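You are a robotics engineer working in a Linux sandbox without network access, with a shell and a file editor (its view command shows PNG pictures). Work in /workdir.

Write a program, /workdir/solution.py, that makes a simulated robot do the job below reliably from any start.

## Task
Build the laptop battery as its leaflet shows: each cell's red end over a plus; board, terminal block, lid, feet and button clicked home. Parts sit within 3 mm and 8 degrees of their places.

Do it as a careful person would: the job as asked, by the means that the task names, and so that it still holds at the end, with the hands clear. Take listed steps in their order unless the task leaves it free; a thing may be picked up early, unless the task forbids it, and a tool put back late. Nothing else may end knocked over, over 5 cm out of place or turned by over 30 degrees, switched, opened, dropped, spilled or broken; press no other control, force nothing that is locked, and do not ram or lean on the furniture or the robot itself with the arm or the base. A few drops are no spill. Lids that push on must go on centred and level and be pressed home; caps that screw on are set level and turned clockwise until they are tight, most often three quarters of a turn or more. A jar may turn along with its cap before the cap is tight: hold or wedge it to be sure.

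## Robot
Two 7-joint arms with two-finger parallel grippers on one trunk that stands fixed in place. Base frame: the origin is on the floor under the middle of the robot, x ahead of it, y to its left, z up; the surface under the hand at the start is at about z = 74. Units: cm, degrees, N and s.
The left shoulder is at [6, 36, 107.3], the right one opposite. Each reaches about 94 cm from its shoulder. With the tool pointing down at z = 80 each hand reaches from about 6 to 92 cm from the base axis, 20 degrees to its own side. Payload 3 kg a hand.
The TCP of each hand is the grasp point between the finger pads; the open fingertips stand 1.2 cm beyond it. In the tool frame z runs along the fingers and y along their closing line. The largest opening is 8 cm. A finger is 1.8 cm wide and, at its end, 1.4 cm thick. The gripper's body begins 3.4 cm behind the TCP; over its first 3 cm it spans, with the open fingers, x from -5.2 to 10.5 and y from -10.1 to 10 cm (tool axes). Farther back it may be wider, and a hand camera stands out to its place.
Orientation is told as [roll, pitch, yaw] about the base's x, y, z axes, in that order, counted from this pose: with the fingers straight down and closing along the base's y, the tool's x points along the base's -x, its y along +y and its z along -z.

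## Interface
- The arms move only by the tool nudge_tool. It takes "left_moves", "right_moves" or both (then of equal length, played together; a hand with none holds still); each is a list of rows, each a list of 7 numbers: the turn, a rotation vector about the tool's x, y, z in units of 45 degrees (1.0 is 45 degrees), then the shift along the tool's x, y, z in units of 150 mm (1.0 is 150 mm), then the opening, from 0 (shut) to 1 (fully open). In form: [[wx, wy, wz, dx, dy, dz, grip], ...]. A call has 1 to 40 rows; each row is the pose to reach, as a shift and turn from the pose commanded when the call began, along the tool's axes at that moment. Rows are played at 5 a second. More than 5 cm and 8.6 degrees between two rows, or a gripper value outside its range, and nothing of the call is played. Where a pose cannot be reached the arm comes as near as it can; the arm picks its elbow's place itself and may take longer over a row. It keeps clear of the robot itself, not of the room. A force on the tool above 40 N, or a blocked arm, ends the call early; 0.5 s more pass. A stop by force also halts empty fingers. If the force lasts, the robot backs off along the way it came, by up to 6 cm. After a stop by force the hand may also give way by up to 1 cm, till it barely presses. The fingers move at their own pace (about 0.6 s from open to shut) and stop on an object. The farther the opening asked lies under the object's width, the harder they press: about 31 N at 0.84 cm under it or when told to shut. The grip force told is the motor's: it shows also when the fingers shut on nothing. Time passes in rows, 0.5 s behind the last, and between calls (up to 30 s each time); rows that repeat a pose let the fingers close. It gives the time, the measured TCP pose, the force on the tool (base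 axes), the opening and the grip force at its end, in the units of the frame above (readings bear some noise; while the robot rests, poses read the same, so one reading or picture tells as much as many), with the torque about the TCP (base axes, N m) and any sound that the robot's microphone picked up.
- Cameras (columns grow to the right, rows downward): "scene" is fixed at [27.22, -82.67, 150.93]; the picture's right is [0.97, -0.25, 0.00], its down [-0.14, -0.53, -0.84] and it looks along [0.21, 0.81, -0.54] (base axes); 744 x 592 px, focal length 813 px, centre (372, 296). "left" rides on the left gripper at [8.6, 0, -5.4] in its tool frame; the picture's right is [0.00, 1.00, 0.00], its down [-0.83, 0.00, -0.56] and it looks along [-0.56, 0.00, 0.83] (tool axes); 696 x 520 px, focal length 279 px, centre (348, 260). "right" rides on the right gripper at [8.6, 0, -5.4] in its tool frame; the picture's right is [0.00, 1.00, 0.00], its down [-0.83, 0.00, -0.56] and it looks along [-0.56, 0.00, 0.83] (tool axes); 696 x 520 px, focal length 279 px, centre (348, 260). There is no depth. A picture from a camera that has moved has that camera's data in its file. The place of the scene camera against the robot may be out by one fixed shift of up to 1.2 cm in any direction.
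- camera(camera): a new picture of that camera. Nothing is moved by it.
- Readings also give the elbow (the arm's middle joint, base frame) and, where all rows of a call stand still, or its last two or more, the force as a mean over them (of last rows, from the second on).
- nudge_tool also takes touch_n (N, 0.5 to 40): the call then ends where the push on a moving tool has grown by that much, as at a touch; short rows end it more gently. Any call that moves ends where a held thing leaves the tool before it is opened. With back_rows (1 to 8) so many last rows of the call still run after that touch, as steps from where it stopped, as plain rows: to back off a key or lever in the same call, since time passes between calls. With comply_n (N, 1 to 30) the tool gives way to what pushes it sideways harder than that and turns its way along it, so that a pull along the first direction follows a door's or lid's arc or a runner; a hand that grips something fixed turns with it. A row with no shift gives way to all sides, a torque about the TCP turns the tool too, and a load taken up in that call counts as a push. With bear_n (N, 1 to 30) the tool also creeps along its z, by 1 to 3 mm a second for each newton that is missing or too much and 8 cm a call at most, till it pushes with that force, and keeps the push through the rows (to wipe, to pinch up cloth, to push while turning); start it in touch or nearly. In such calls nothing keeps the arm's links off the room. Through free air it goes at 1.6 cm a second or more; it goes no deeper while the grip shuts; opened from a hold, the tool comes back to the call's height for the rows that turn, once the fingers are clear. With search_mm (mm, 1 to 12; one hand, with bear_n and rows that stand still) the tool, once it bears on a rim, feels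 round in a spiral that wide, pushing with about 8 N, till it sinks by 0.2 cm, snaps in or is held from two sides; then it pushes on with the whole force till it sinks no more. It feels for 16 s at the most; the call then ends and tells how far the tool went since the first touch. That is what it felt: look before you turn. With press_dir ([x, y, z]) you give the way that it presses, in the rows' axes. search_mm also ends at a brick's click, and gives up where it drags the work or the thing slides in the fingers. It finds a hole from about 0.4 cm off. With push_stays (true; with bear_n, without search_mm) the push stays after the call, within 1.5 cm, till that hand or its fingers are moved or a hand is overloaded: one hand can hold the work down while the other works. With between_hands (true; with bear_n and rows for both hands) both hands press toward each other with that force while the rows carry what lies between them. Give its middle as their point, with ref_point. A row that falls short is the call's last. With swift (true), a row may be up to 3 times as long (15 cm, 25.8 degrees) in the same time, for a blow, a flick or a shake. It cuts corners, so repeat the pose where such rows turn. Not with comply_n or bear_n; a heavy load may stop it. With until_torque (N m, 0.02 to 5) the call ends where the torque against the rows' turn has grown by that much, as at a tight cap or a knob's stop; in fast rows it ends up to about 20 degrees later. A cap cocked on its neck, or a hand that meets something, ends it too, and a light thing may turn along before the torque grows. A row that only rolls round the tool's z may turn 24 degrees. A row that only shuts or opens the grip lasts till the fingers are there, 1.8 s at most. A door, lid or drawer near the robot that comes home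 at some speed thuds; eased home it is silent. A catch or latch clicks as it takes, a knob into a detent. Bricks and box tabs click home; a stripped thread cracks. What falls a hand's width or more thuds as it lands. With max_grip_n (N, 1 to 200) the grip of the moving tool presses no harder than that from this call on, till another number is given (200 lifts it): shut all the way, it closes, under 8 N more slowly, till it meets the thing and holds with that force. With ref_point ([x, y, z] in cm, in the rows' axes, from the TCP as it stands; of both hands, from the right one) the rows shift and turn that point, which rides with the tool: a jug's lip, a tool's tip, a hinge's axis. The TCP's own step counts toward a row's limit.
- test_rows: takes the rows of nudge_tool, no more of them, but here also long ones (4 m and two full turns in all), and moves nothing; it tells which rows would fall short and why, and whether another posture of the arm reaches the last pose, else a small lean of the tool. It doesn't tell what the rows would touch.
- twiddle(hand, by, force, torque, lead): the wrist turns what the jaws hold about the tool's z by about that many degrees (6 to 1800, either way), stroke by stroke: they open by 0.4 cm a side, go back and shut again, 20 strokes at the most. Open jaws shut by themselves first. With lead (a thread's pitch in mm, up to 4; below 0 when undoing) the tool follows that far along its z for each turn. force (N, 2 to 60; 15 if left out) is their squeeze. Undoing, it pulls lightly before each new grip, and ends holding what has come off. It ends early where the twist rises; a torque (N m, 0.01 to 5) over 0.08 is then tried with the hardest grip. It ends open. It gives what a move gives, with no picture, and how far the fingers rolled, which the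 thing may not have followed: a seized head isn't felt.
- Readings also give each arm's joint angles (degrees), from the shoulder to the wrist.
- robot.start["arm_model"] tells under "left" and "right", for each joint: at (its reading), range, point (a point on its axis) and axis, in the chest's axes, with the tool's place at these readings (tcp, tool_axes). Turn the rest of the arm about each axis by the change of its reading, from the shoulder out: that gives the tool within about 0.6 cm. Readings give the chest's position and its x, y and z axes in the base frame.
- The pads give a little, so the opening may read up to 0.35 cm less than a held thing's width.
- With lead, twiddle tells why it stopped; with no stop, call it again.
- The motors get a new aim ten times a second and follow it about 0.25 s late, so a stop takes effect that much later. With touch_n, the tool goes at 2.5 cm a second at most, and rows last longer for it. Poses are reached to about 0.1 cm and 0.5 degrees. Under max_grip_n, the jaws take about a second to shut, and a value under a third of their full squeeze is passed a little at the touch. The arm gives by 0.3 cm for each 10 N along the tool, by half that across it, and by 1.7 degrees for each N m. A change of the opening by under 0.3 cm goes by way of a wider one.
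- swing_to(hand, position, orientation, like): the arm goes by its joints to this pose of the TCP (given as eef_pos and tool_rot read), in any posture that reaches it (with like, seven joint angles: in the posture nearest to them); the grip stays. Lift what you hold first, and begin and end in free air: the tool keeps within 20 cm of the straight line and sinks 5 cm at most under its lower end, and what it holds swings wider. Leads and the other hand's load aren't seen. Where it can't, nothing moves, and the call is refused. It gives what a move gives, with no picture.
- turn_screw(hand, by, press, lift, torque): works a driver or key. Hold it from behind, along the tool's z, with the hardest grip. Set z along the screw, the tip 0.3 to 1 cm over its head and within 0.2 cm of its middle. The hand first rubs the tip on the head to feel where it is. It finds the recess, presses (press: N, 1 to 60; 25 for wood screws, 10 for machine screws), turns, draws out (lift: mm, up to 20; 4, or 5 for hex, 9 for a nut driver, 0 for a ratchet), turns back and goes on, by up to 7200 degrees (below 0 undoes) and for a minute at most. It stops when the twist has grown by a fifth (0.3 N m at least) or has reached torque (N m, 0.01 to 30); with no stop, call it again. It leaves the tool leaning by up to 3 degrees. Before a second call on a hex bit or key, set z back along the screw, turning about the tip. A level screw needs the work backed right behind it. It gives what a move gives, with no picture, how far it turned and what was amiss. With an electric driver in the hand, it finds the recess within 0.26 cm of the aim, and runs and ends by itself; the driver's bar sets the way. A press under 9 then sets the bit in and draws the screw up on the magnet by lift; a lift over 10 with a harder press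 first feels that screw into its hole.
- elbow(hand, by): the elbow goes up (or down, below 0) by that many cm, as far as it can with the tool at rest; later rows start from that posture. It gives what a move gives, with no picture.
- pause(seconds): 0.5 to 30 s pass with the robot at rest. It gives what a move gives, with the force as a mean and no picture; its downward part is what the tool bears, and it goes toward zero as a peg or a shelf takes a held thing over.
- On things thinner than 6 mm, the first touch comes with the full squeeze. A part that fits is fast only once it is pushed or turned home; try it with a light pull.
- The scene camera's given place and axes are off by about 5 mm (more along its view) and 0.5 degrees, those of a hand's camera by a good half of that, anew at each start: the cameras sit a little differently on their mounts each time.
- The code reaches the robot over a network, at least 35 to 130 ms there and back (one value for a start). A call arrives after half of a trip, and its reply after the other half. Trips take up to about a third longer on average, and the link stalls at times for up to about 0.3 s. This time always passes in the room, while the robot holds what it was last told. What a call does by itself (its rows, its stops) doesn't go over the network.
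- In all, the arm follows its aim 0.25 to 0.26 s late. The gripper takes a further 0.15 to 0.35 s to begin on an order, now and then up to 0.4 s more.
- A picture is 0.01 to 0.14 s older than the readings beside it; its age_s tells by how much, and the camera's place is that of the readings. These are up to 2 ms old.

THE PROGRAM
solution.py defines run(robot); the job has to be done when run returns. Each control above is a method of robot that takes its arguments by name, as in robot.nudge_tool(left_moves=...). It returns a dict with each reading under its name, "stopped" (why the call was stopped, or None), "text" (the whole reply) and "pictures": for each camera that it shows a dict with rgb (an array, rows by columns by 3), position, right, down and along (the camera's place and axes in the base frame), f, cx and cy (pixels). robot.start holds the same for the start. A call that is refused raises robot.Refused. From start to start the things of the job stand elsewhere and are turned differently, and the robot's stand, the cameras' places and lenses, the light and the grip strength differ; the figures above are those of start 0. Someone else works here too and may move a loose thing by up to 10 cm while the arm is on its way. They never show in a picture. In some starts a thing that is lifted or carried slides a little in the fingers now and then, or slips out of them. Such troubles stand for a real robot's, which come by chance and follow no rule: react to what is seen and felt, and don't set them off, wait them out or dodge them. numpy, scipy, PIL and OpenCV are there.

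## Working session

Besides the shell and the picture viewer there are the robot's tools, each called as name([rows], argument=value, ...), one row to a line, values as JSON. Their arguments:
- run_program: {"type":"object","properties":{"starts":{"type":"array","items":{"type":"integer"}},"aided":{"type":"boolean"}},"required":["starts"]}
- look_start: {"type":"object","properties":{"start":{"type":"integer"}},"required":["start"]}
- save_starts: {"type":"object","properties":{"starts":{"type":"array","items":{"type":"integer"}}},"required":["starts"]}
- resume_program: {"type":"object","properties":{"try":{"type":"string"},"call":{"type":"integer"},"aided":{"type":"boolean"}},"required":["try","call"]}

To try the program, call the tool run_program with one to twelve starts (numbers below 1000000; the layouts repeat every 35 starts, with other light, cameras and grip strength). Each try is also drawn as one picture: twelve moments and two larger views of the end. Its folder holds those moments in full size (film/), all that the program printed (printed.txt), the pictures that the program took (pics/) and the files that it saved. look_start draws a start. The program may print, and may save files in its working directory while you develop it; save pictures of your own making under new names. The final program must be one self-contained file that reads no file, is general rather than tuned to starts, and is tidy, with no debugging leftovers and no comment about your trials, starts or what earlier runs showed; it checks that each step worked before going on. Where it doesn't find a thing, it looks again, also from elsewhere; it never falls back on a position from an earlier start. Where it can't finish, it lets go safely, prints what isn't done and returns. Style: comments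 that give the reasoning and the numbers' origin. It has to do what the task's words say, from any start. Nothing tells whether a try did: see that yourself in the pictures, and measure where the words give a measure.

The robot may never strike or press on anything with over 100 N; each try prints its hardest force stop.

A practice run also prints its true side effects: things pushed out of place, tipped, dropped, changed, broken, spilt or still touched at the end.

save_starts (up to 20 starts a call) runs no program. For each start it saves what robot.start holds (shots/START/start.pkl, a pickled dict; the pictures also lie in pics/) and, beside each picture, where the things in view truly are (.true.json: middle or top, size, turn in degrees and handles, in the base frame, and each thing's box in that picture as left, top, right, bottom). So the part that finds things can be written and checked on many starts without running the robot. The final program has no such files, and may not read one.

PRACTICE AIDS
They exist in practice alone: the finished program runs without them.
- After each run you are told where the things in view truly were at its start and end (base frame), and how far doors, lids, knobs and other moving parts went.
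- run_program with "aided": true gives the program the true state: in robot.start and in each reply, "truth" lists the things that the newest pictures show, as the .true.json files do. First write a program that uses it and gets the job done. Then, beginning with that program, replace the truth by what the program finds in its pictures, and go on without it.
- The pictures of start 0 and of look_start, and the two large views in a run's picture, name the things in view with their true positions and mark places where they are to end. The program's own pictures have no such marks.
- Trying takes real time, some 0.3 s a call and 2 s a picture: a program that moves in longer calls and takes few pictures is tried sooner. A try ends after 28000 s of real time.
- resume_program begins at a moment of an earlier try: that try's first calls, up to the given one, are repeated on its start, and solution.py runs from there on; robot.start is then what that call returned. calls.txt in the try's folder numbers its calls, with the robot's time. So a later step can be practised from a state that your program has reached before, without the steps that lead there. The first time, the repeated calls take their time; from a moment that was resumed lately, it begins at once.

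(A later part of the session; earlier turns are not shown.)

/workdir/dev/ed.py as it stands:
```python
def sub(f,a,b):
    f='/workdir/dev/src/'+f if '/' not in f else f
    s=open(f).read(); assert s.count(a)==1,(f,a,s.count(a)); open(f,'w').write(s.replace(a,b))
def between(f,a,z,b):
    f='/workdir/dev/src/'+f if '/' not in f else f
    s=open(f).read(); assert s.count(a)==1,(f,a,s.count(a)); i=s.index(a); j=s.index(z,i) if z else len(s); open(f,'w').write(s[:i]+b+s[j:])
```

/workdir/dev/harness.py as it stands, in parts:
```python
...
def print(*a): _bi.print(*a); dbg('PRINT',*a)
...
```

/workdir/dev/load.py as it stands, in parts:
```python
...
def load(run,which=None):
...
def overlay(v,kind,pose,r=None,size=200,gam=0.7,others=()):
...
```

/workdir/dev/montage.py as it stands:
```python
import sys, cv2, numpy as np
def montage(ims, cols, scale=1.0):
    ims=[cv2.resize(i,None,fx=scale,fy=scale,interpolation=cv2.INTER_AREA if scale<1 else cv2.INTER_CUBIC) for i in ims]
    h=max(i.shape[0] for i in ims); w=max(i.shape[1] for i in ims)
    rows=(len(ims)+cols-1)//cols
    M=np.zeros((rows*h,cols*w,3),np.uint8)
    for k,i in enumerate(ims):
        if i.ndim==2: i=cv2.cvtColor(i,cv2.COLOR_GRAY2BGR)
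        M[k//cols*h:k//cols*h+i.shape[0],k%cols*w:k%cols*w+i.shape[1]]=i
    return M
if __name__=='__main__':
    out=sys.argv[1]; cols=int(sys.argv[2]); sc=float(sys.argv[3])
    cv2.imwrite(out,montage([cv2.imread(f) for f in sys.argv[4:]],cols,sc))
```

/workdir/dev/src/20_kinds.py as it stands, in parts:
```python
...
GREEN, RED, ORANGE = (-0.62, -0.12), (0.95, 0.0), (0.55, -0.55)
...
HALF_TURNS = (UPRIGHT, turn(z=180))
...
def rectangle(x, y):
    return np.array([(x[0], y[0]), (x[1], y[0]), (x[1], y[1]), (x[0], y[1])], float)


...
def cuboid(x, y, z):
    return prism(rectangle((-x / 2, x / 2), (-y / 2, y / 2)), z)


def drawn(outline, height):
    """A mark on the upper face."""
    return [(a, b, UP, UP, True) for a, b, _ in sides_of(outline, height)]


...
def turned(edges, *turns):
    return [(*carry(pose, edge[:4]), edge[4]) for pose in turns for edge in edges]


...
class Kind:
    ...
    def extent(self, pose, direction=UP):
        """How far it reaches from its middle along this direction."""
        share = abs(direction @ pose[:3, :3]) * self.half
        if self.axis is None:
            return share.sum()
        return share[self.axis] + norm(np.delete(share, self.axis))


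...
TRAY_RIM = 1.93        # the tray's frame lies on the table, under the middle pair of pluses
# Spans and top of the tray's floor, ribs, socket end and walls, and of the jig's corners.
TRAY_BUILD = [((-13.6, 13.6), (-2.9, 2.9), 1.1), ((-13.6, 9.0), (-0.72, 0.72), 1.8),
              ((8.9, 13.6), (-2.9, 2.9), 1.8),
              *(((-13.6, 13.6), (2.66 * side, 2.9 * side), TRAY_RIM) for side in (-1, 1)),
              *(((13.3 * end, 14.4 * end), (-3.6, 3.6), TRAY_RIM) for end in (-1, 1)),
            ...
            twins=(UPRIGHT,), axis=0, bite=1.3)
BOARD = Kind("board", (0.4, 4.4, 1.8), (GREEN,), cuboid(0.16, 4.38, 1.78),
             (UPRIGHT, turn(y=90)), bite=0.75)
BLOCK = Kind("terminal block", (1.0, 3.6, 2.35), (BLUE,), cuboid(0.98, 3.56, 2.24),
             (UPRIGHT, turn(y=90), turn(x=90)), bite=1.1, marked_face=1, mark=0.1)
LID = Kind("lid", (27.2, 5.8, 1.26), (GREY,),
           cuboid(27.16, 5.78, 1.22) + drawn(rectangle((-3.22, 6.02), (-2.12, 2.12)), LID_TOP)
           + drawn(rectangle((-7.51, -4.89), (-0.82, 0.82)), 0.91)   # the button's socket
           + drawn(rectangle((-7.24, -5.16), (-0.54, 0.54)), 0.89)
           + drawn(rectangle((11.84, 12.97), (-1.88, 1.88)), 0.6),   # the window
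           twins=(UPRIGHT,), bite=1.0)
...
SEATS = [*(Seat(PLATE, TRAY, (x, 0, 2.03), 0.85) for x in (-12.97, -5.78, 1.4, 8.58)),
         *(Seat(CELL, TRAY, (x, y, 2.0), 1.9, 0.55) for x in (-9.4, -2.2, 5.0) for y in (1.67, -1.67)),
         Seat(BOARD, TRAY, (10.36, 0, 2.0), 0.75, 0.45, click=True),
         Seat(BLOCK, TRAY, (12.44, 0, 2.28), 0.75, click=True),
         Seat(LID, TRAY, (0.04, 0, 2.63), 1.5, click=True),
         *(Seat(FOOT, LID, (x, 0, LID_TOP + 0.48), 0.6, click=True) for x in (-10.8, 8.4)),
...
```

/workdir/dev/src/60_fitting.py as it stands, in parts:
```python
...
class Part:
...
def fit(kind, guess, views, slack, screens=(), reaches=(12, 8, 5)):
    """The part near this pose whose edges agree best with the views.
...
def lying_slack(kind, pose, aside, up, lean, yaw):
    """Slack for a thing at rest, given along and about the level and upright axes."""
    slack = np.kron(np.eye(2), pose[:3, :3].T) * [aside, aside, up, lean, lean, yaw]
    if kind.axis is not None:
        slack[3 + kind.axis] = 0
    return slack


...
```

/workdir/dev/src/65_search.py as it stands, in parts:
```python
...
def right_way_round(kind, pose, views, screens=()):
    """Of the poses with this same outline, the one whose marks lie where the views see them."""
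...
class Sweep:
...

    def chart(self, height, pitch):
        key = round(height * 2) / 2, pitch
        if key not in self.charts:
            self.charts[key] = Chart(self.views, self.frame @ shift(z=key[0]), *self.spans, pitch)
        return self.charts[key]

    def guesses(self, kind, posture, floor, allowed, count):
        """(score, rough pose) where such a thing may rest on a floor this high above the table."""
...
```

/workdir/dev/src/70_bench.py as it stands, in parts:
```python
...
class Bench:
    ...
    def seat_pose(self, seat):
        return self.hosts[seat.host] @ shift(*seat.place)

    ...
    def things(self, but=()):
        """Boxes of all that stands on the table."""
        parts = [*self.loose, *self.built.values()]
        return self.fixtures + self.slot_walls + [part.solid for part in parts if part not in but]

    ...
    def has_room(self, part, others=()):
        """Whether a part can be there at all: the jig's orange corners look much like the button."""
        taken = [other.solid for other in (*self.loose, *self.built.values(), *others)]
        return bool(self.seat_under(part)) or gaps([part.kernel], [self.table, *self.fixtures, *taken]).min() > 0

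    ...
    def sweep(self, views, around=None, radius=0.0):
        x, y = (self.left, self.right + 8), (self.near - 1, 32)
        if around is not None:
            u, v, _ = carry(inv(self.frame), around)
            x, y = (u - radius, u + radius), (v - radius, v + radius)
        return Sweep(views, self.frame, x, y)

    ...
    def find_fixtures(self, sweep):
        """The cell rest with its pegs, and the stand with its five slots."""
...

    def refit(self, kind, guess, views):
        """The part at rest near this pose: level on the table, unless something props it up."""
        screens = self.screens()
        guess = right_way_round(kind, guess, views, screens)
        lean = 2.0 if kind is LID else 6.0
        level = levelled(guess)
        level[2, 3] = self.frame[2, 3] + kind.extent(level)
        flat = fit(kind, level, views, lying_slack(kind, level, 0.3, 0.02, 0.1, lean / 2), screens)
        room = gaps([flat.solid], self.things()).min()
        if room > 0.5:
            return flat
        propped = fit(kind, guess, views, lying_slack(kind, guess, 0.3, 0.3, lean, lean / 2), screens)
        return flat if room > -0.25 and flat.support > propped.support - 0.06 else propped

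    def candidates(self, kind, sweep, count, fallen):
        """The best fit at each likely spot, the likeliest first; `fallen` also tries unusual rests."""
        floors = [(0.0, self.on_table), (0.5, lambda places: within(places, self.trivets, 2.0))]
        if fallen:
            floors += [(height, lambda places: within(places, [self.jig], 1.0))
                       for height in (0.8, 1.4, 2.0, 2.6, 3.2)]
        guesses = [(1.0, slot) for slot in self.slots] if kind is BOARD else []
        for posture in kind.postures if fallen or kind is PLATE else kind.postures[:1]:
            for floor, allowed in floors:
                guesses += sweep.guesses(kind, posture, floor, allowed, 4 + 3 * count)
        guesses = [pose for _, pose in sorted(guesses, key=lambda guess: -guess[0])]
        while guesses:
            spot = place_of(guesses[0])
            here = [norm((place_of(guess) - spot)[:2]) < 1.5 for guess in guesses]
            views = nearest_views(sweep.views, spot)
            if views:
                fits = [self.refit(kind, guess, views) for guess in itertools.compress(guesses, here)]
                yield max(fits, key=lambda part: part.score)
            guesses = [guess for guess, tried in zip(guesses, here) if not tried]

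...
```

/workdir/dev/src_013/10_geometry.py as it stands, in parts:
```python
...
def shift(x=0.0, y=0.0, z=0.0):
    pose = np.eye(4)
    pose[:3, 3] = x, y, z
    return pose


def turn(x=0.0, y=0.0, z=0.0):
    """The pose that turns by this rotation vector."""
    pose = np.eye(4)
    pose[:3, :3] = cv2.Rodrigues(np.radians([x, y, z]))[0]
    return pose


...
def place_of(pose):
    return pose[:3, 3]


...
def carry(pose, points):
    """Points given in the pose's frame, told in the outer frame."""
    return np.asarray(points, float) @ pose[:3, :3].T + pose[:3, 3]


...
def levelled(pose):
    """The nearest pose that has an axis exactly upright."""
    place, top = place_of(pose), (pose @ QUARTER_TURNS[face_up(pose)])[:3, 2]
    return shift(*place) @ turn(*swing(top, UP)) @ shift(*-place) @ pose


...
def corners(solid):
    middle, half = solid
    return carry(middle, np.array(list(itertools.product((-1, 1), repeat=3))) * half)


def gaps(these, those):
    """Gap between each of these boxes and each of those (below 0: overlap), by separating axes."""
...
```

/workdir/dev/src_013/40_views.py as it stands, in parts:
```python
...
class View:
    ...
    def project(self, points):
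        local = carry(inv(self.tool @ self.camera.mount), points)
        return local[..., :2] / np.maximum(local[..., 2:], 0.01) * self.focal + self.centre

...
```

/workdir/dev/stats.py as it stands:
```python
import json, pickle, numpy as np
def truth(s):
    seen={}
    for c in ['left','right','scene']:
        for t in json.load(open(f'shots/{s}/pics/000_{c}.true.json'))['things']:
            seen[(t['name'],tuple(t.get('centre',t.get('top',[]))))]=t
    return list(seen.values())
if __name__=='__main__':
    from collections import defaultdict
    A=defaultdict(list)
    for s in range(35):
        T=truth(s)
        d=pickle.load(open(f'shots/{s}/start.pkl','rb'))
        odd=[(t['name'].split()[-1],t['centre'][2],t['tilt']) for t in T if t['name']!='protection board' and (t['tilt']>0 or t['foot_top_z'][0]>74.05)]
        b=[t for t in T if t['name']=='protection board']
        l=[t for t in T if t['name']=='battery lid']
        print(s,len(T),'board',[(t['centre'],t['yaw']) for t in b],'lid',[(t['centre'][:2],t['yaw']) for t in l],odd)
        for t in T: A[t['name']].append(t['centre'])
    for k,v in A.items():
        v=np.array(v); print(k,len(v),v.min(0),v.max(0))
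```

```bash
cd /workdir && sed -n 725,771p runs/016_start21/log.txt | grep -v '^     truth\| pic ' | sed -E 's/ q \[[^]]*\] e -?[0-9]+//; s/in row [0-9]+ \(left hand\): //; s/the force on the tool changed by as much as was asked/TOUCH/; s/; the com[a-z ]*//' | cut -c1-200
```

```text
PLAN button True 2.08 [ 72.64  -8.65  75.87  -3.49  -9.41   0.   -20.37] 2.0
  . 509 t790  [72.73, -8.72, 80.61] [0.2, -10.1, -20.7] F [-1.0, -0.2, -0.2] w 3.38   
THERE button False 1 0.3 [-0.01 -0.06 -0.   -0.19 -0.01 -0.31] 0.76 0.9 True
  . 511 t792 {'touch_n': 8.0} [72.66, -8.67, 77.15] [0.2, -10.2, -20.7] F [-0.3, 0.0, 0.3] w 3.38   
  . 512 t795 {'touch_n': 4.0} [72.65, -8.59, 75.72] [-0.3, -10.1, -20.6] F [-0.5, -0.5, 0.0] w 3.38   | utton [ 0.1 -0.1  1.1] tilt 0
  . 513 t796  [72.65, -8.59, 75.72] [-0.3, -10.1, -20.6] F [0.4, 1.1, -0.3] w 1.93   | utton [0.1 0.  1. ] tilt 0
  . 514 t798  [72.6, -8.6, 81.04] [-0.3, -10.1, -20.6] F [-0.6, 0.8, 0.4] w 1.93   | utton [0.1 0.  1. ] tilt 0
  . 515 t801  [73.53, 21.69, 81.22] [-0.2, -10.1, 0.0] F [-0.3, 0.6, 0.2] w 1.93   | utton [0.1 0.  1. ] tilt 0
HELD button [ 0.04 -0.01  1.08] [-0.04  0.01  0.05 -0.    2.11 -0.01] 0.67 wide [-0.07  0.    0.07 -0.    2.83 -0.01] 0.72
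  . 517 t803 {'touch_n': 8.0} [73.64, 21.55, 79.62] [0.2, -8.0, 0.3] F [0.5, 0.0, -0.5] w 1.93   | utton [0.1 0.  1. ] tilt 2
  . 518 t804  [73.63, 21.56, 79.54] [0.2, -8.0, 0.3] F [0.2, -0.2, 0.0] w 1.93   | utton [0.1 0.  1. ] tilt 2
  . 519 t805  [73.64, 21.6, 79.57] [-0.2, -7.8, 0.4] F [-1.1, -0.3, -0.3] w 1.93   | utton [0.1 0.  1.1] tilt 2
  . 520 t807 {'touch_n': 4.0} [73.7, 21.67, 79.0] [-0.1, -7.6, 0.4] F [0.4, -1.4, 0.1] w 1.94 TOUCH{'heard': 'snap'} | utton [0.1 0.  1. ] tilt 2
LOWERED button 0.01 ['snap']
  . 521 t809  [73.58, 21.71, 79.01] [-0.1, -7.6, 0.4] F [-0.1, 0.7, -0.7] w 2.44  {'heard': 'pop'} | utton [ 0.1 -0.   1.1] tilt 0
  . 522 t810  [73.57, 21.71, 80.63] [-0.1, -7.6, 0.4] F [-0.3, 0.0, -1.1] w 2.44   
THERE button False 1 1.0 [ 0.07  0.14  0.06 -1.59  0.04  0.21] 0.7 0.8 True
  . 524 t814  [73.66, 21.6, 80.61] [0.1, 0.0, -90.1] F [-0.1, -0.3, 0.6] w 0.0   
  . 525 t817 {'touch_n': 26.0} [73.89, 21.52, 79.82] [0.2, 0.0, -90.0] F [0.0, -1.4, 1.2] w 0.0 TOUCH{'heard': 'snap'} | utton [ 0.2 -0.2  1.9] tilt 0
FINGERTIP button 0.03 ['snap', 'pop', 'snap']
  . 526 t818  [73.78, 21.51, 80.49] [0.1, 0.0, -90.0] F [0.1, -0.1, 0.2] w 0.0   
  . 527 t820  [73.73, 21.61, 82.85] [0.2, 0.0, -90.0] F [-0.5, 0.1, -0.5] w 0.0   
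  . 528 t821  [73.67, 17.46, 85.97] [0.0, 11.9, -89.9] F [-0.1, -0.8, 0.4] w 7.97   
  . 530 t822  [73.76, 8.01, 85.69] [0.0, 11.9, -89.9] F [-0.1, 0.2, -0.2] w 7.97   
  . 532 t824  [73.62, -0.82, 85.83] [-0.4, 12.4, -89.9] F [0.2, -0.5, -0.7] w 7.97   
THERE lid True 2 0.3 [-0.05  0.02  0.03 -0.02  0.13  0.09] 0.86 0.94 True
THERE foot True 1 0.3 [-0.01  0.02  0.01  0.    0.04  0.  ] 0.86 0.96 True
THERE foot True 2 0.3 [ 0.01  0.02 -0.05  0.03 -0.01  0.  ] 0.82 0.98 True
THERE button True 1 0.3 [ 0.03 -0.01  0.01 -0.   -0.    0.24] 0.85 0.99 True
  . 534 t828  [63.12, 17.32, 97.11] [0.2, 0.1, 0.0] F [0.4, 0.0, -0.4] w 7.97   
PRINT The battery is built.
```

```bash
cd /workdir && grep -ho "'heard': '[^']*'" runs/01[1-6]_*/log.txt | sort | uniq -c; sed -n 483,517p runs/016_start8/log.txt | grep "pic \|EXAM\|PLAN\|PRINT" | cut -c1-120 | tr '\n' ';'; cat dev/load.py
```

```text
      2 'heard': 'pop'
     76 'heard': 'snap'
      1 'heard': 'thud'
PRINT Looking again, as the board is not home.;  . 368 pic 68;  . 370 pic 69;  . 372 pic 70;  . 374 pic 71;  . 376 pic 72;  . 378 pic 73;  . 380 pic 74;EXAMINED board [48.92  4.24 75.96] 0.43 [48.88  4.25 75.98] [ 0.   -0.99  0.14] 0.4;PLAN board False 6 [48.88  4.25 77.41 -0.    0.    0.   -0.  ] 0.0;import glob, json, sys, os, pickle, time
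sys.path.insert(0,'/workdir/dev')
from montage import montage
from stats import truth
for _f in sorted(glob.glob('/workdir/dev/src/*.py')): exec(compile(open(_f).read(),_f,'exec'))
def load(run,which=None):
    cal=np.load(run+'/cal.npz'); meta=[json.loads(l) for l in open(run+'/views.jsonl')]
    meta=[m for m in meta if m['cam']=='left']
    files=sorted((f for f in glob.glob(run+'/pics/*_left.png') if not f.endswith('/000_left.png')),key=lambda f:int(os.path.basename(f).split('_')[0]))
    V=[]; cam=Camera(cal['mount'])
    for k,(f,m) in enumerate(zip(files,meta)):
        if which is not None and k not in which: continue
        p=json.load(open(f[:-3]+'json')); p['rgb']=cv2.imread(f)[...,::-1]
        r,pi,y=m['rot']; tool=shift(*m['pos'])@turn(z=y)@turn(y=pi)@turn(x=r)@FINGERS_DOWN
        v=View(p,tool,m['w'],cam); v.raw=np.ascontiguousarray(p['rgb'][...,::-1]); v.truth=m['truth']; v.k=k; V.append(v)
    cam.table_tone=cal['tone'] if 'tone' in cal else table_tone(V[:6],cal['tray'])
    return cal['tray'],V
def start_of(run): return int(run.split('start')[-1])
SURVEYS=sorted(glob.glob('/workdir/runs/009_*')+glob.glob('/workdir/runs/010_*'),key=start_of)

KINDS={'cell':CELL,'plate':PLATE,'board':BOARD,'block':BLOCK,'lid':LID,'foot':FOOT,'button':BUTTON}
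def true_pose(t):
    k=KINDS[t['name'].split()[-1]]; P=shift(*t['centre'])@turn(z=t['yaw'])
    if k is LID: P=P@shift(z=-0.25)
    return k,P
def overlay(v,kind,pose,r=None,size=200,gam=0.7,others=()):
    c=v.project(place_of(pose)); r=r or max(25,1.25*abs(v.project(corners((pose,kind.half)))-c).max()); sc=size/2/r
    M=np.array([[sc,0,size/2-sc*c[0]],[0,sc,size/2-sc*c[1]]])
    im=cv2.warpAffine(v.raw,M,(size,size),flags=cv2.INTER_CUBIC); im=(255*(im/255.)**gam).astype(np.uint8)
    for P,col in [(o,(255,255,0)) for o in others]+[(pose,(255,0,255))]:
        for q in v.project(carry(P,outline_in(v,kind,P,())[0])):
            q=(M@np.r_[q,1]).round().astype(int)
            if 0<=q.min() and q.max()<size: im[q[1],q[0]]=col
    return im
def old_shots(r):
    S=pickle.load(open(f'runs/{r}_start0/shots.pkl','rb')); tray,V=load('runs/009_start0',range(6)); out=[]
    for p in S:
        m=p['reading']; r_,pi,y=m['left_tool_rot']; tool=shift(*m['left_eef_pos'])@turn(z=y)@turn(y=pi)@turn(x=r_)@FINGERS_DOWN
        v=View(p,tool,m['left_width'],V[0].camera); v.raw=np.ascontiguousarray(p['rgb'][...,::-1]); v.tag=p['tag']; v.truth=p['reply'].get('truth'); out.append(v)
    return tray,out
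def dbg(*a): pass
```

```bash
cd /workdir && cat > dev/t_board.py <<'E'
exec(open('dev/load.py').read())
run='runs/016_start8'
L=open(run+'/log.txt').read().split('\n')
last=[];ims=[]
for l in L:
    if ' pic ' in l: last.append(int(l.split()[-1]))
    if l.startswith('EXAMINED board'):
        p=np.array(l.split('[')[1].split(']')[0].split(),float)
        print(last[-4:],l[:140])
        if len(ims)<20 and (p[1]<5 or len(ims) in (4,8)):
            tray,V=load(run,last[-4:])
            for v in V:
                c=v.project(p); sc=2.0
                M=np.array([[sc,0,140-sc*c[0]],[0,sc,110-sc*c[1]]])
                im=cv2.warpAffine(v.raw,M,(280,220),flags=cv2.INTER_CUBIC); ims.append((255*(im/255.)**.7).astype(np.uint8))
cv2.imwrite('out/a.png',montage(ims,4))
E
OMP_NUM_THREADS=1 python dev/t_board.py
```

```text
[71, 72, 73, 74] EXAMINED board [48.92  4.24 75.96] 0.43 [48.88  4.25 75.98] [ 0.   -0.99  0.14] 0.4
[76, 77, 78, 79] EXAMINED board [47.32 -1.55 75.98] 0.0
[83, 84, 85, 86] EXAMINED board [46.77  9.26 77.03] 0.44
[87, 88, 89, 90] EXAMINED board [48.59  3.47 75.98] 0.42
[105, 106, 107, 108] EXAMINED board [50.13 19.64 77.  ] 0.35
[109, 110, 111, 112] EXAMINED board [45.52 20.13 77.11] 0.22
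[113, 114, 115, 116] EXAMINED board [45.88 20.68 77.34] 0.2
[131, 132, 133, 134] EXAMINED board [49.97 26.14 77.16] 0.47 [50.24 26.05 77.13] [-0.98 -0.02 -0.21] 0.42
[139, 140, 141, 142] EXAMINED board [47.05 18.75 77.36] 0.45
[143, 144, 145, 146] EXAMINED board [50.   18.89 77.95] 0.38
[147, 148, 149, 150] EXAMINED board [47.01 12.36 77.74] 0.35
[165, 166, 167, 168] EXAMINED board [50.16 11.76 77.26] 0.48 [50.39 11.72 77.09] [-0.99 -0.02 -0.15] 0.42
[173, 174, 175, 176] EXAMINED board [48.71  3.49 75.89] 0.73
[189, 190, 191, 192] EXAMINED board [45.79 10.5  78.32] 0.26
[205, 206, 207, 208] EXAMINED board [48.74  3.47 75.83] 0.7
[212, 213, 214, 215] EXAMINED board [46.85 16.45 77.12] 0.42
[228, 229, 230, 231] EXAMINED board [48.74  3.41 75.87] 0.72 [48.69  3.44 75.87] [-0.    1.   -0.09] 0.59
[236, 237, 238, 239] EXAMINED board [50.07 16.55 77.24] 0.48
[252, 253, 254, 255] EXAMINED board [48.69  3.47 75.85] 0.61
[268, 269, 270, 271] EXAMINED board [45.88 24.96 77.54] 0.46
[272, 273, 274, 275] EXAMINED board [49.9  10.74 77.44] 0.38
[276, 277, 278, 279] EXAMINED board [45.94 10.45 77.38] 0.32 [45.93 10.52 77.22] [-0.05 -0.01  1.  ] 0.32
```

View /workdir/out/a.png

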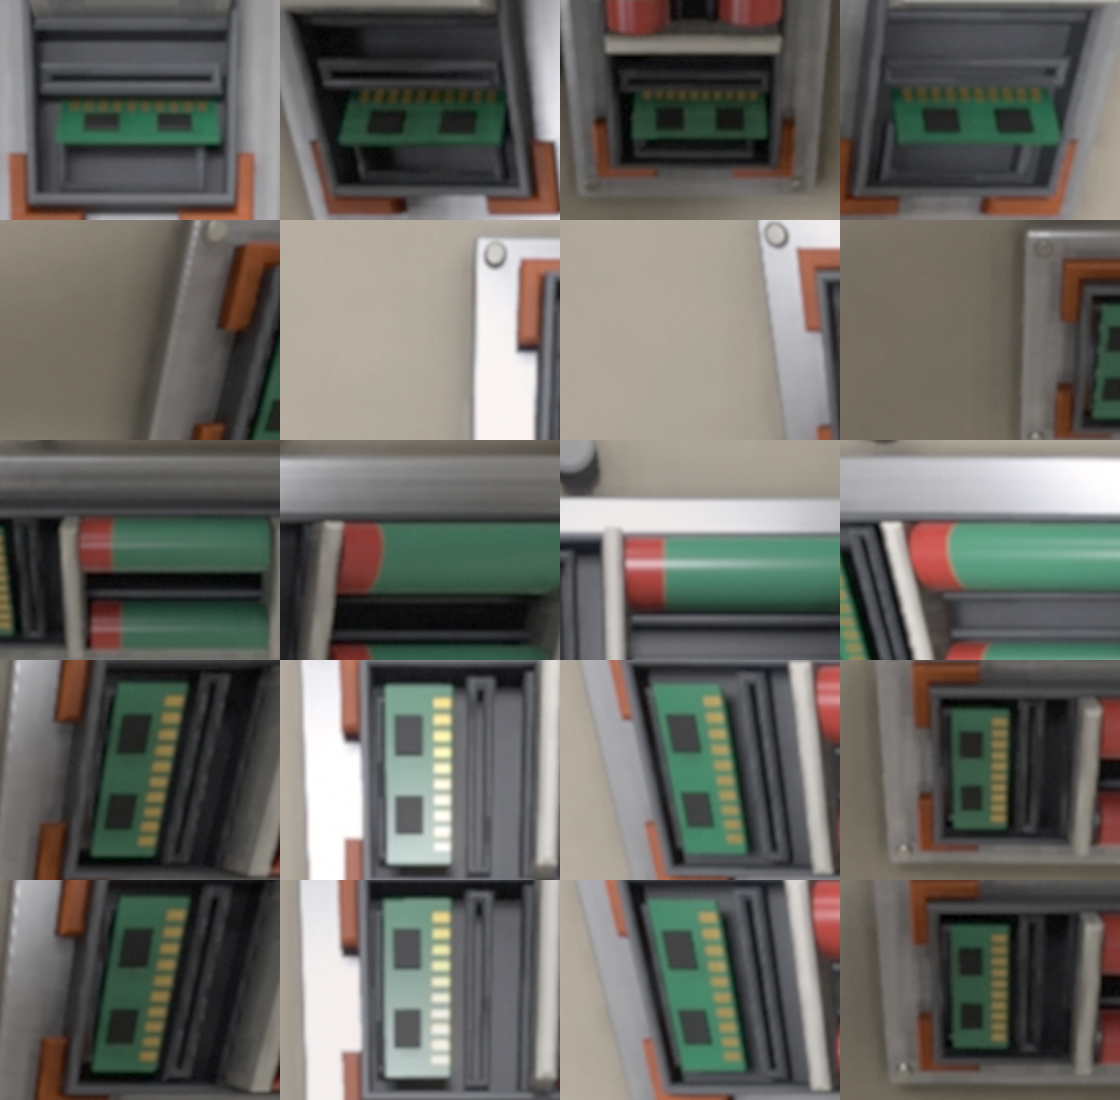

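```bash
cd /workdir && cat > /tmp/e.py <<'E'
exec(open('/workdir/dev/ed.py').read())
sub('20_kinds.py','''# Spans and top of the tray's floor, ribs, socket end and walls, and of the jig's corners.
TRAY_BUILD = [((-13.6, 13.6), (-2.9, 2.9), 1.1), ((-13.6, 9.0), (-0.72, 0.72), 1.8),
              ((8.9, 13.6), (-2.9, 2.9), 1.8),
''','''CHIPS = [rectangle((-0.58, 0.08), y) for y in ((-1.45, -0.47), (0.47, 1.45))]
# Spans and top of the tray's floor, ribs, two sockets and walls, and of the jig's corners.
TRAY_BUILD = [((-13.6, 13.6), (-2.9, 2.9), 1.1), ((-13.6, 9.0), (-0.72, 0.72), 1.8),
              ((10.0, 10.7), (-2.5, 2.5), 1.7), ((11.66, 13.2), (-2.03, 2.03), 1.7),
''')
sub('20_kinds.py','''BOARD = Kind("board", (0.4, 4.4, 1.8), (GREEN,), cuboid(0.16, 4.38, 1.78),
''','''BOARD = Kind("board", (0.4, 4.4, 1.8), (GREEN,),
             cuboid(0.16, 4.38, 1.78)
             + turned(drawn(CHIPS[0], 0.2) + drawn(CHIPS[1], 0.2), *(twin @ turn(y=90) for twin in HALF_TURNS)),
''')
between('70_bench.py','    def refit(self, kind, guess, views):','    def candidates(','''    def at_rest(self, kind, guess, views):
        """The part near this pose: level on the table, unless something props it up."""
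        screens = self.screens()
        lean = 2.0 if kind is LID else 6.0
        level = levelled(guess)
        level[2, 3] = self.frame[2, 3] + kind.extent(level)
        flat = fit(kind, level, views, lying_slack(kind, level, 0.3, 0.02, 0.1, lean / 2), screens)
        room = gaps([flat.solid], self.things()).min()
        if room > 0.5:
            return flat
        propped = fit(kind, guess, views, lying_slack(kind, guess, 0.3, 0.3, lean, lean / 2), screens)
        return flat if room > -0.25 and flat.support > propped.support - 0.06 else propped

    def refit(self, kind, guess, views):
        """The same, the right way round; a rough guess may mislead about that, so it is asked twice."""
        part = self.at_rest(kind, right_way_round(kind, guess, views, self.screens()), views)
        pose = right_way_round(kind, part.pose, views, self.screens())
        return part if np.allclose(pose, part.pose) else self.at_rest(kind, pose, views)

''')
sub('70_bench.py','*self.fixtures, *taken]).min() > 0','*self.fixtures, *taken]).min() > -0.05')
E
python /tmp/e.py; cat > dev/t_board.py <<'E'
exec(open('dev/load.py').read())
np.set_printoptions(precision=2,suppress=True)
run='runs/016_start8'
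tray,V=load(run,range(20))
b=Bench(V[:8],tray); b.find_fixtures(b.sweep(V))
for s in SEATS[:10]: b.built[s]=Part(s.kind,b.seat_pose(s))
L=open(run+'/log.txt').read().split('\n')
last=[];ims=[]
for l in L:
    if ' pic ' in l: last.append(int(l.split()[-1]))
    if l.startswith('EXAMINED board'):
        p=np.array(l.split('[')[1].split(']')[0].split(),float)
        tray,V=load(run,last[-4:])
        sw=b.sweep(V,p,4.7)
        c=list(itertools.islice(b.candidates(BOARD,sw,0,True),2))
        print(last[-1],p,[(q.place,q.pose[:3,2],round(q.support,2),round(q.tint,2),b.has_room(q)) for q in [max(c,key=lambda q:q.score)]] if c else '')
        if p[1]<5 and c: ims+=[overlay(v,BOARD,max(c,key=lambda q:q.score).pose) for v in V[:3]]
cv2.imwrite('out/a.png',montage(ims,6))
E
OMP_NUM_THREADS=1 python dev/t_board.py | sed 's/np.float[0-9]*//g; s/array//g; s/np\.//g'
```

```text
74 [48.92  4.24 75.96] [(([36.13, 14.19, 75.66]), ([-0.  , -0.07,  1.  ]), (0.46), (0.06), True_)]
79 [47.32 -1.55 75.98] [(([36.24, 10.21, 75.16]), ([ 0.  , -0.16,  0.99]), (0.28), (0.06), True_)]
86 [46.77  9.26 77.03] [(([36.32, 10.41, 75.38]), ([ 0.  , -0.01,  1.  ]), (0.31), (0.06), True_)]
90 [48.59  3.47 75.98] [(([36.09, 10.22, 75.38]), ([ 0.02, -0.04,  1.  ]), (0.28), (0.06), True_)]
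108 [50.13 19.64 77.  ] [(([36.14, 11.07, 75.13]), ([-0.  ,  0.03,  1.  ]), (0.22), (0.06), True_)]
112 [45.52 20.13 77.11] [(([36.2 , 11.1 , 75.19]), ([0.03, 0.02, 1.  ]), (0.21), (0.06), True_)]
116 [45.88 20.68 77.34] [(([36.22, 11.14, 75.22]), ([-0.  ,  0.03,  1.  ]), (0.22), (0.06), True_)]
134 [49.97 26.14 77.16] [(([36.27, 10.44, 75.52]), ([ 0.01, -0.1 ,  1.  ]), (0.13), (0.06), True_)]
142 [47.05 18.75 77.36] [(([36.22, 14.43, 75.38]), ([-0.01,  0.19,  0.98]), (0.53), (0.06), True_)]
146 [50.   18.89 77.95] [(([36.22, 14.43, 75.45]), ([0.  , 0.18, 0.98]), (0.59), (0.05), True_)]
150 [47.01 12.36 77.74] [(([36.34, 10.79, 75.37]), ([-0.01, -0.05,  1.  ]), (0.48), (0.06), True_)]
168 [50.16 11.76 77.26] [(([36.21, 10.79, 75.48]), ([-0.01, -0.03,  1.  ]), (0.54), (0.05), True_)]
176 [48.71  3.49 75.89] [(([36.25, 10.24, 75.37]), ([ 0.01, -0.03,  1.  ]), (0.31), (0.06), True_)]
192 [45.79 10.5  78.32] [(([36.29, 10.47, 75.56]), ([ 0.01, -0.07,  1.  ]), (0.27), (0.06), True_)]
208 [48.74  3.47 75.83] [(([36.2 , 10.25, 75.37]), ([ 0.  , -0.04,  1.  ]), (0.29), (0.06), True_)]
215 [46.85 16.45 77.12] [(([36.35, 10.96, 75.43]), ([-0.01,  0.05,  1.  ]), (0.28), (0.06), True_)]
231 [48.74  3.41 75.87] [(([36.21, 10.21, 75.4 ]), ([ 0.01, -0.02,  1.  ]), (0.31), (0.06), True_)]
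239 [50.07 16.55 77.24] [(([36.35, 14.32, 75.47]), ([-0.  ,  0.08,  1.  ]), (0.57), (0.06), True_)]
255 [48.69  3.47 75.85] [(([36.37, 10.23, 75.34]), ([ 0.01, -0.04,  1.  ]), (0.37), (0.06), True_)]
271 [45.88 24.96 77.54] [(([36.23, 10.88, 75.31]), ([-0.  ,  0.01,  1.  ]), (0.13), (0.06), True_)]
275 [49.9  10.74 77.44] [(([36.26, 14.14, 75.45]), ([-0.  , -0.13,  0.99]), (0.66), (0.06), True_)]
279 [45.94 10.45 77.38] [(([36.14, 14.11, 75.46]), ([-0.  , -0.16,  0.99]), (0.54), (0.06), True_)]
```

View /workdir/out/a.png

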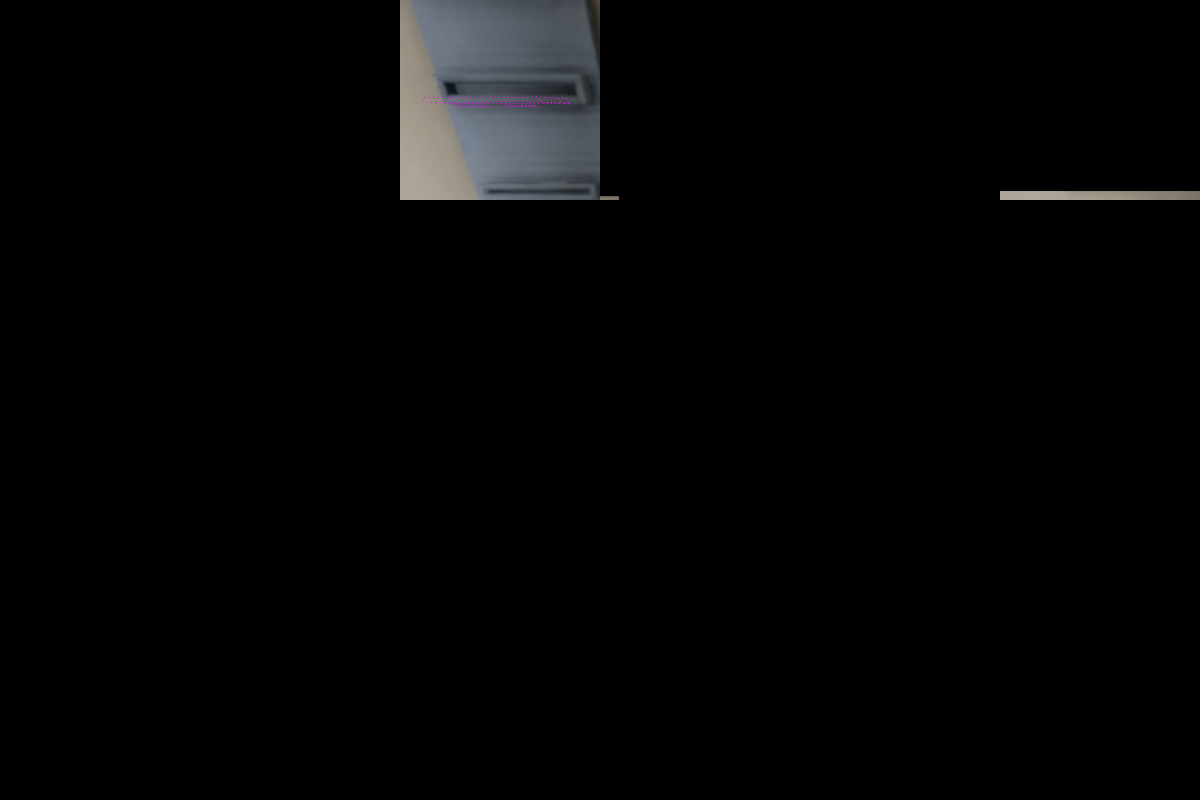

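```bash
cd /workdir && cat > /tmp/e.py <<'E'
exec(open('/workdir/dev/ed.py').read())
sub('70_bench.py','guesses = [(1.0, slot) for slot in self.slots] if kind is BOARD else []','guesses = [(1.0, slot) for slot in self.slots if kind is BOARD and sweep.covers(place_of(slot))]')
sub('65_search.py','''    def chart(self, height, pitch):''','''    def covers(self, place):
        return all(low < at < high for at, (low, high) in zip(carry(inv(self.frame), place), self.spans))

    def chart(self, height, pitch):''')
E
python /tmp/e.py; OMP_NUM_THREADS=1 python dev/t_board.py | sed 's/np.float[0-9]*//g; s/array//g; s/np\.//g'
```

```text
74 [48.92  4.24 75.96] [(([48.88,  3.42, 75.72]), ([0. , 0.1, 1. ]), (0.36), (0.76), False_)]
79 [47.32 -1.55 75.98] [(([48.63,  2.72, 75.46]), ([ 0.  , -0.24,  0.97]), (0.36), (0.75), False_)]
86 [46.77  9.26 77.03] [(([48.  , 10.75, 76.84]), ([0.01, 0.  , 1.  ]), (0.34), (0.36), True_)]
90 [48.59  3.47 75.98] [(([48.75,  3.75, 75.35]), ([-0.1 , -0.01,  1.  ]), (0.27), (0.52), False_)]
108 [50.13 19.64 77.  ] [(([46.17, 18.31, 77.46]), ([ 0.12, -0.06,  0.99]), (0.36), (0.38), True_)]
112 [45.52 20.13 77.11] [(([46.77, 18.78, 76.43]), ([0.98, 0.07, 0.17]), (0.4), (0.83), False_)]
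116 [45.88 20.68 77.34] [(([47.64, 18.8 , 77.56]), ([ 0.02, -0.04,  1.  ]), (0.24), (0.59), True_)]
134 [49.97 26.14 77.16] [(([50.21, 26.15, 76.46]), ([-0.97, -0.17,  0.2 ]), (0.31), (0.83), False_)]
142 [47.05 18.75 77.36] [(([51.03, 18.77, 77.13]), ([-0.2 ,  0.04,  0.98]), (0.38), (0.55), False_)]
146 [50.   18.89 77.95] [(([50.2 , 18.96, 76.42]), ([-0.99, -0.06, -0.15]), (0.53), (0.89), False_)]
150 [47.01 12.36 77.74] [(([51.06, 11.04, 77.19]), ([-0.19, -0.01,  0.98]), (0.39), (0.49), False_)]
168 [50.16 11.76 77.26] [(([46.06, 11.27, 76.93]), ([0.11, 0.02, 0.99]), (0.38), (0.38), True_)]
176 [48.71  3.49 75.89] [(([48.7 ,  3.75, 75.44]), ([-0.02, -0.06,  1.  ]), (0.27), (0.55), False_)]
192 [45.79 10.5  78.32] [(([49.85, 10.72, 76.12]), ([0.05, 0.04, 1.  ]), (0.35), (0.82), False_)]
208 [48.74  3.47 75.83] [(([48.71,  3.64, 75.38]), ([-0.09,  0.1 ,  0.99]), (0.29), (0.6), False_)]
215 [46.85 16.45 77.12] [(([50.19, 18.97, 77.21]), ([-1.  ,  0.03,  0.02]), (0.23), (0.82), True_)]
231 [48.74  3.41 75.87] [(([48.71,  3.59, 75.44]), ([0.  , 0.12, 0.99]), (0.28), (0.65), False_)]
239 [50.07 16.55 77.24] [(([49.04, 12.94, 76.94]), ([ 0.04, -0.99,  0.1 ]), (0.35), (0.56), True_)]
255 [48.69  3.47 75.85] [(([48.65,  3.62, 75.43]), ([0.01, 0.1 , 1.  ]), (0.28), (0.64), False_)]
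271 [45.88 24.96 77.54] [(([49.63, 26.14, 76.14]), ([-0.07, -0.1 ,  0.99]), (0.28), (0.83), False_)]
275 [49.9  10.74 77.44] [(([46.06, 11.26, 77.05]), ([ 0.1 , -0.01,  0.99]), (0.38), (0.37), True_)]
279 [45.94 10.45 77.38] [(([46.41, 11.55, 76.52]), ([-0.05,  0.02,  1.  ]), (0.26), (0.81), False_)]
```

View /workdir/out/a.png

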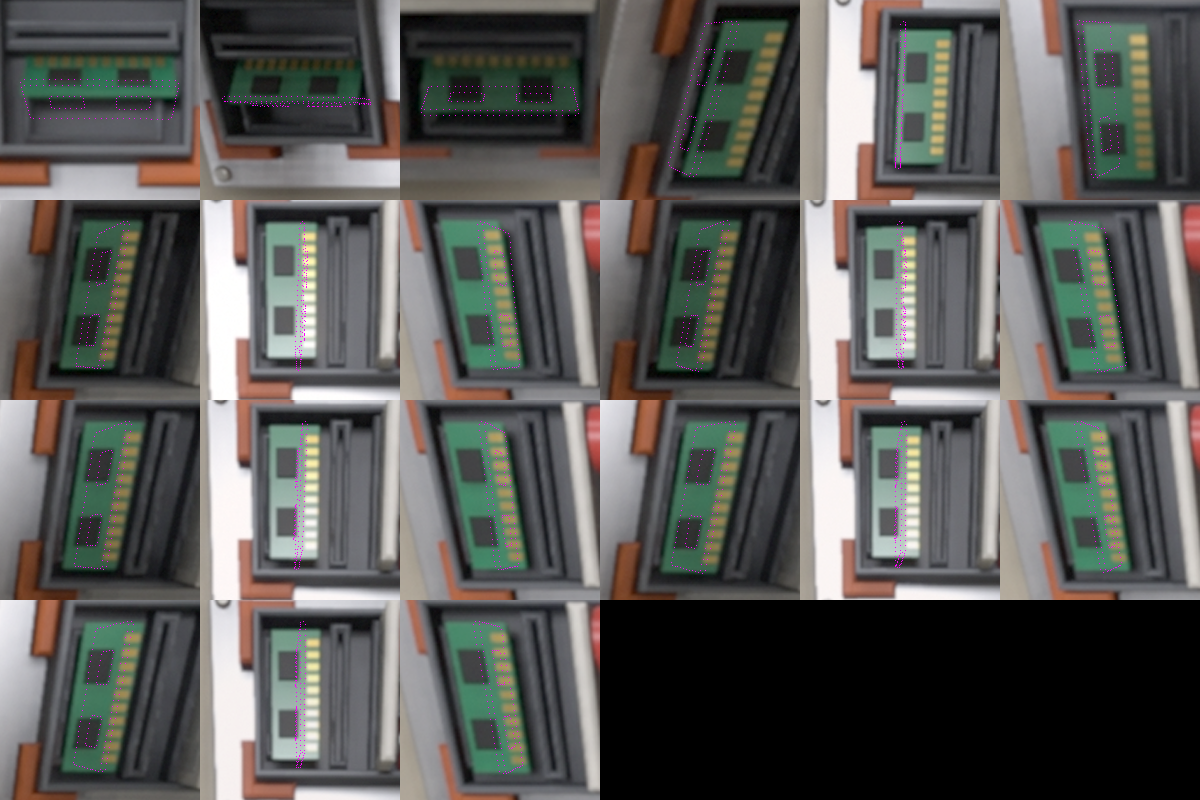

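```bash
cd /workdir && cat > /tmp/t.py <<'E'
exec(open('dev/load.py').read())
np.set_printoptions(precision=2,suppress=True)
run='runs/016_start8'
tray,V=load(run,range(20))
b=Bench(V[:8],tray); b.find_fixtures(b.sweep(V))
for s in SEATS[:10]: b.built[s]=Part(s.kind,b.seat_pose(s))
tray,V=load(run,[173,174,175,176]); p=np.array([48.7,3.5,75.85])
sw=b.sweep(V,p,4.7); ims=[]
for fl in (0.8,1.4,2.0):
  for sc,g in sw.guesses(BOARD,BOARD.postures[1],fl,lambda P:np.ones(len(P),bool),2):
    t=time.time(); q=b.refit(BOARD,g,V); print(fl,sc,place_of(g),q.place,q.pose[:3,2],q.support,q.tint,time.time()-t); ims+=[overlay(v,BOARD,q.pose) for v in V[:3]]
g=shift(*p)@turn(z=-90)@turn(y=90)
q=fit(BOARD,g,V,lying_slack(BOARD,g,.3,.3,6,3),b.screens()); print(q.place,q.support);ims+=[overlay(v,BOARD,q.pose) for v in V[:3]]
q=fit(BOARD,g,V,lying_slack(BOARD,g,.3,.3,6,3),()); print(q.place,q.support);ims+=[overlay(v,BOARD,q.pose) for v in V[:3]]
cv2.imwrite('out/a.png',montage(ims,6))
E
OMP_NUM_THREADS=1 python /tmp/t.py
```

```text
0.8 0.3697068 [48.8  3.4 75. ] [48.8  3.4 75. ] [ 0. -1.  0.] 0.0 0.0 0.011236429214477539
0.8 0.09223596 [50.   3.2 75. ] [50.03  3.06 75.24] [ 0.28  0.96 -0.07] 0.09850481589182351 0.030879170959239657 0.032156944274902344
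1.4 0.48111853 [48.6  3.4 75.6] [48.6  3.4 75.6] [0.07 1.   0.  ] 0.0 0.0 0.007788419723510742
1.4 0.2887796 [49.4  3.4 75.6] [49.4  3.4 75.6] [ 0. -1.  0.] 0.0 0.0 0.007672786712646484
2.0 0.33530477 [48.6  3.2 76.2] [48.64  3.42 75.67] [-0. -1.  0.] 0.5648996132804932 0.030879170959239657 0.03792214393615723
2.0 0.12842909 [47.2  3.  76.2] [46.69  2.69 75.47] [-0.05  0.99  0.12] 0.2352461548472246 0.0010539398230774593 0.10198760032653809
[48.66  3.38 75.72] 0.6287101068618769
[48.68  3.43 75.8 ] 0.505868439148488
```

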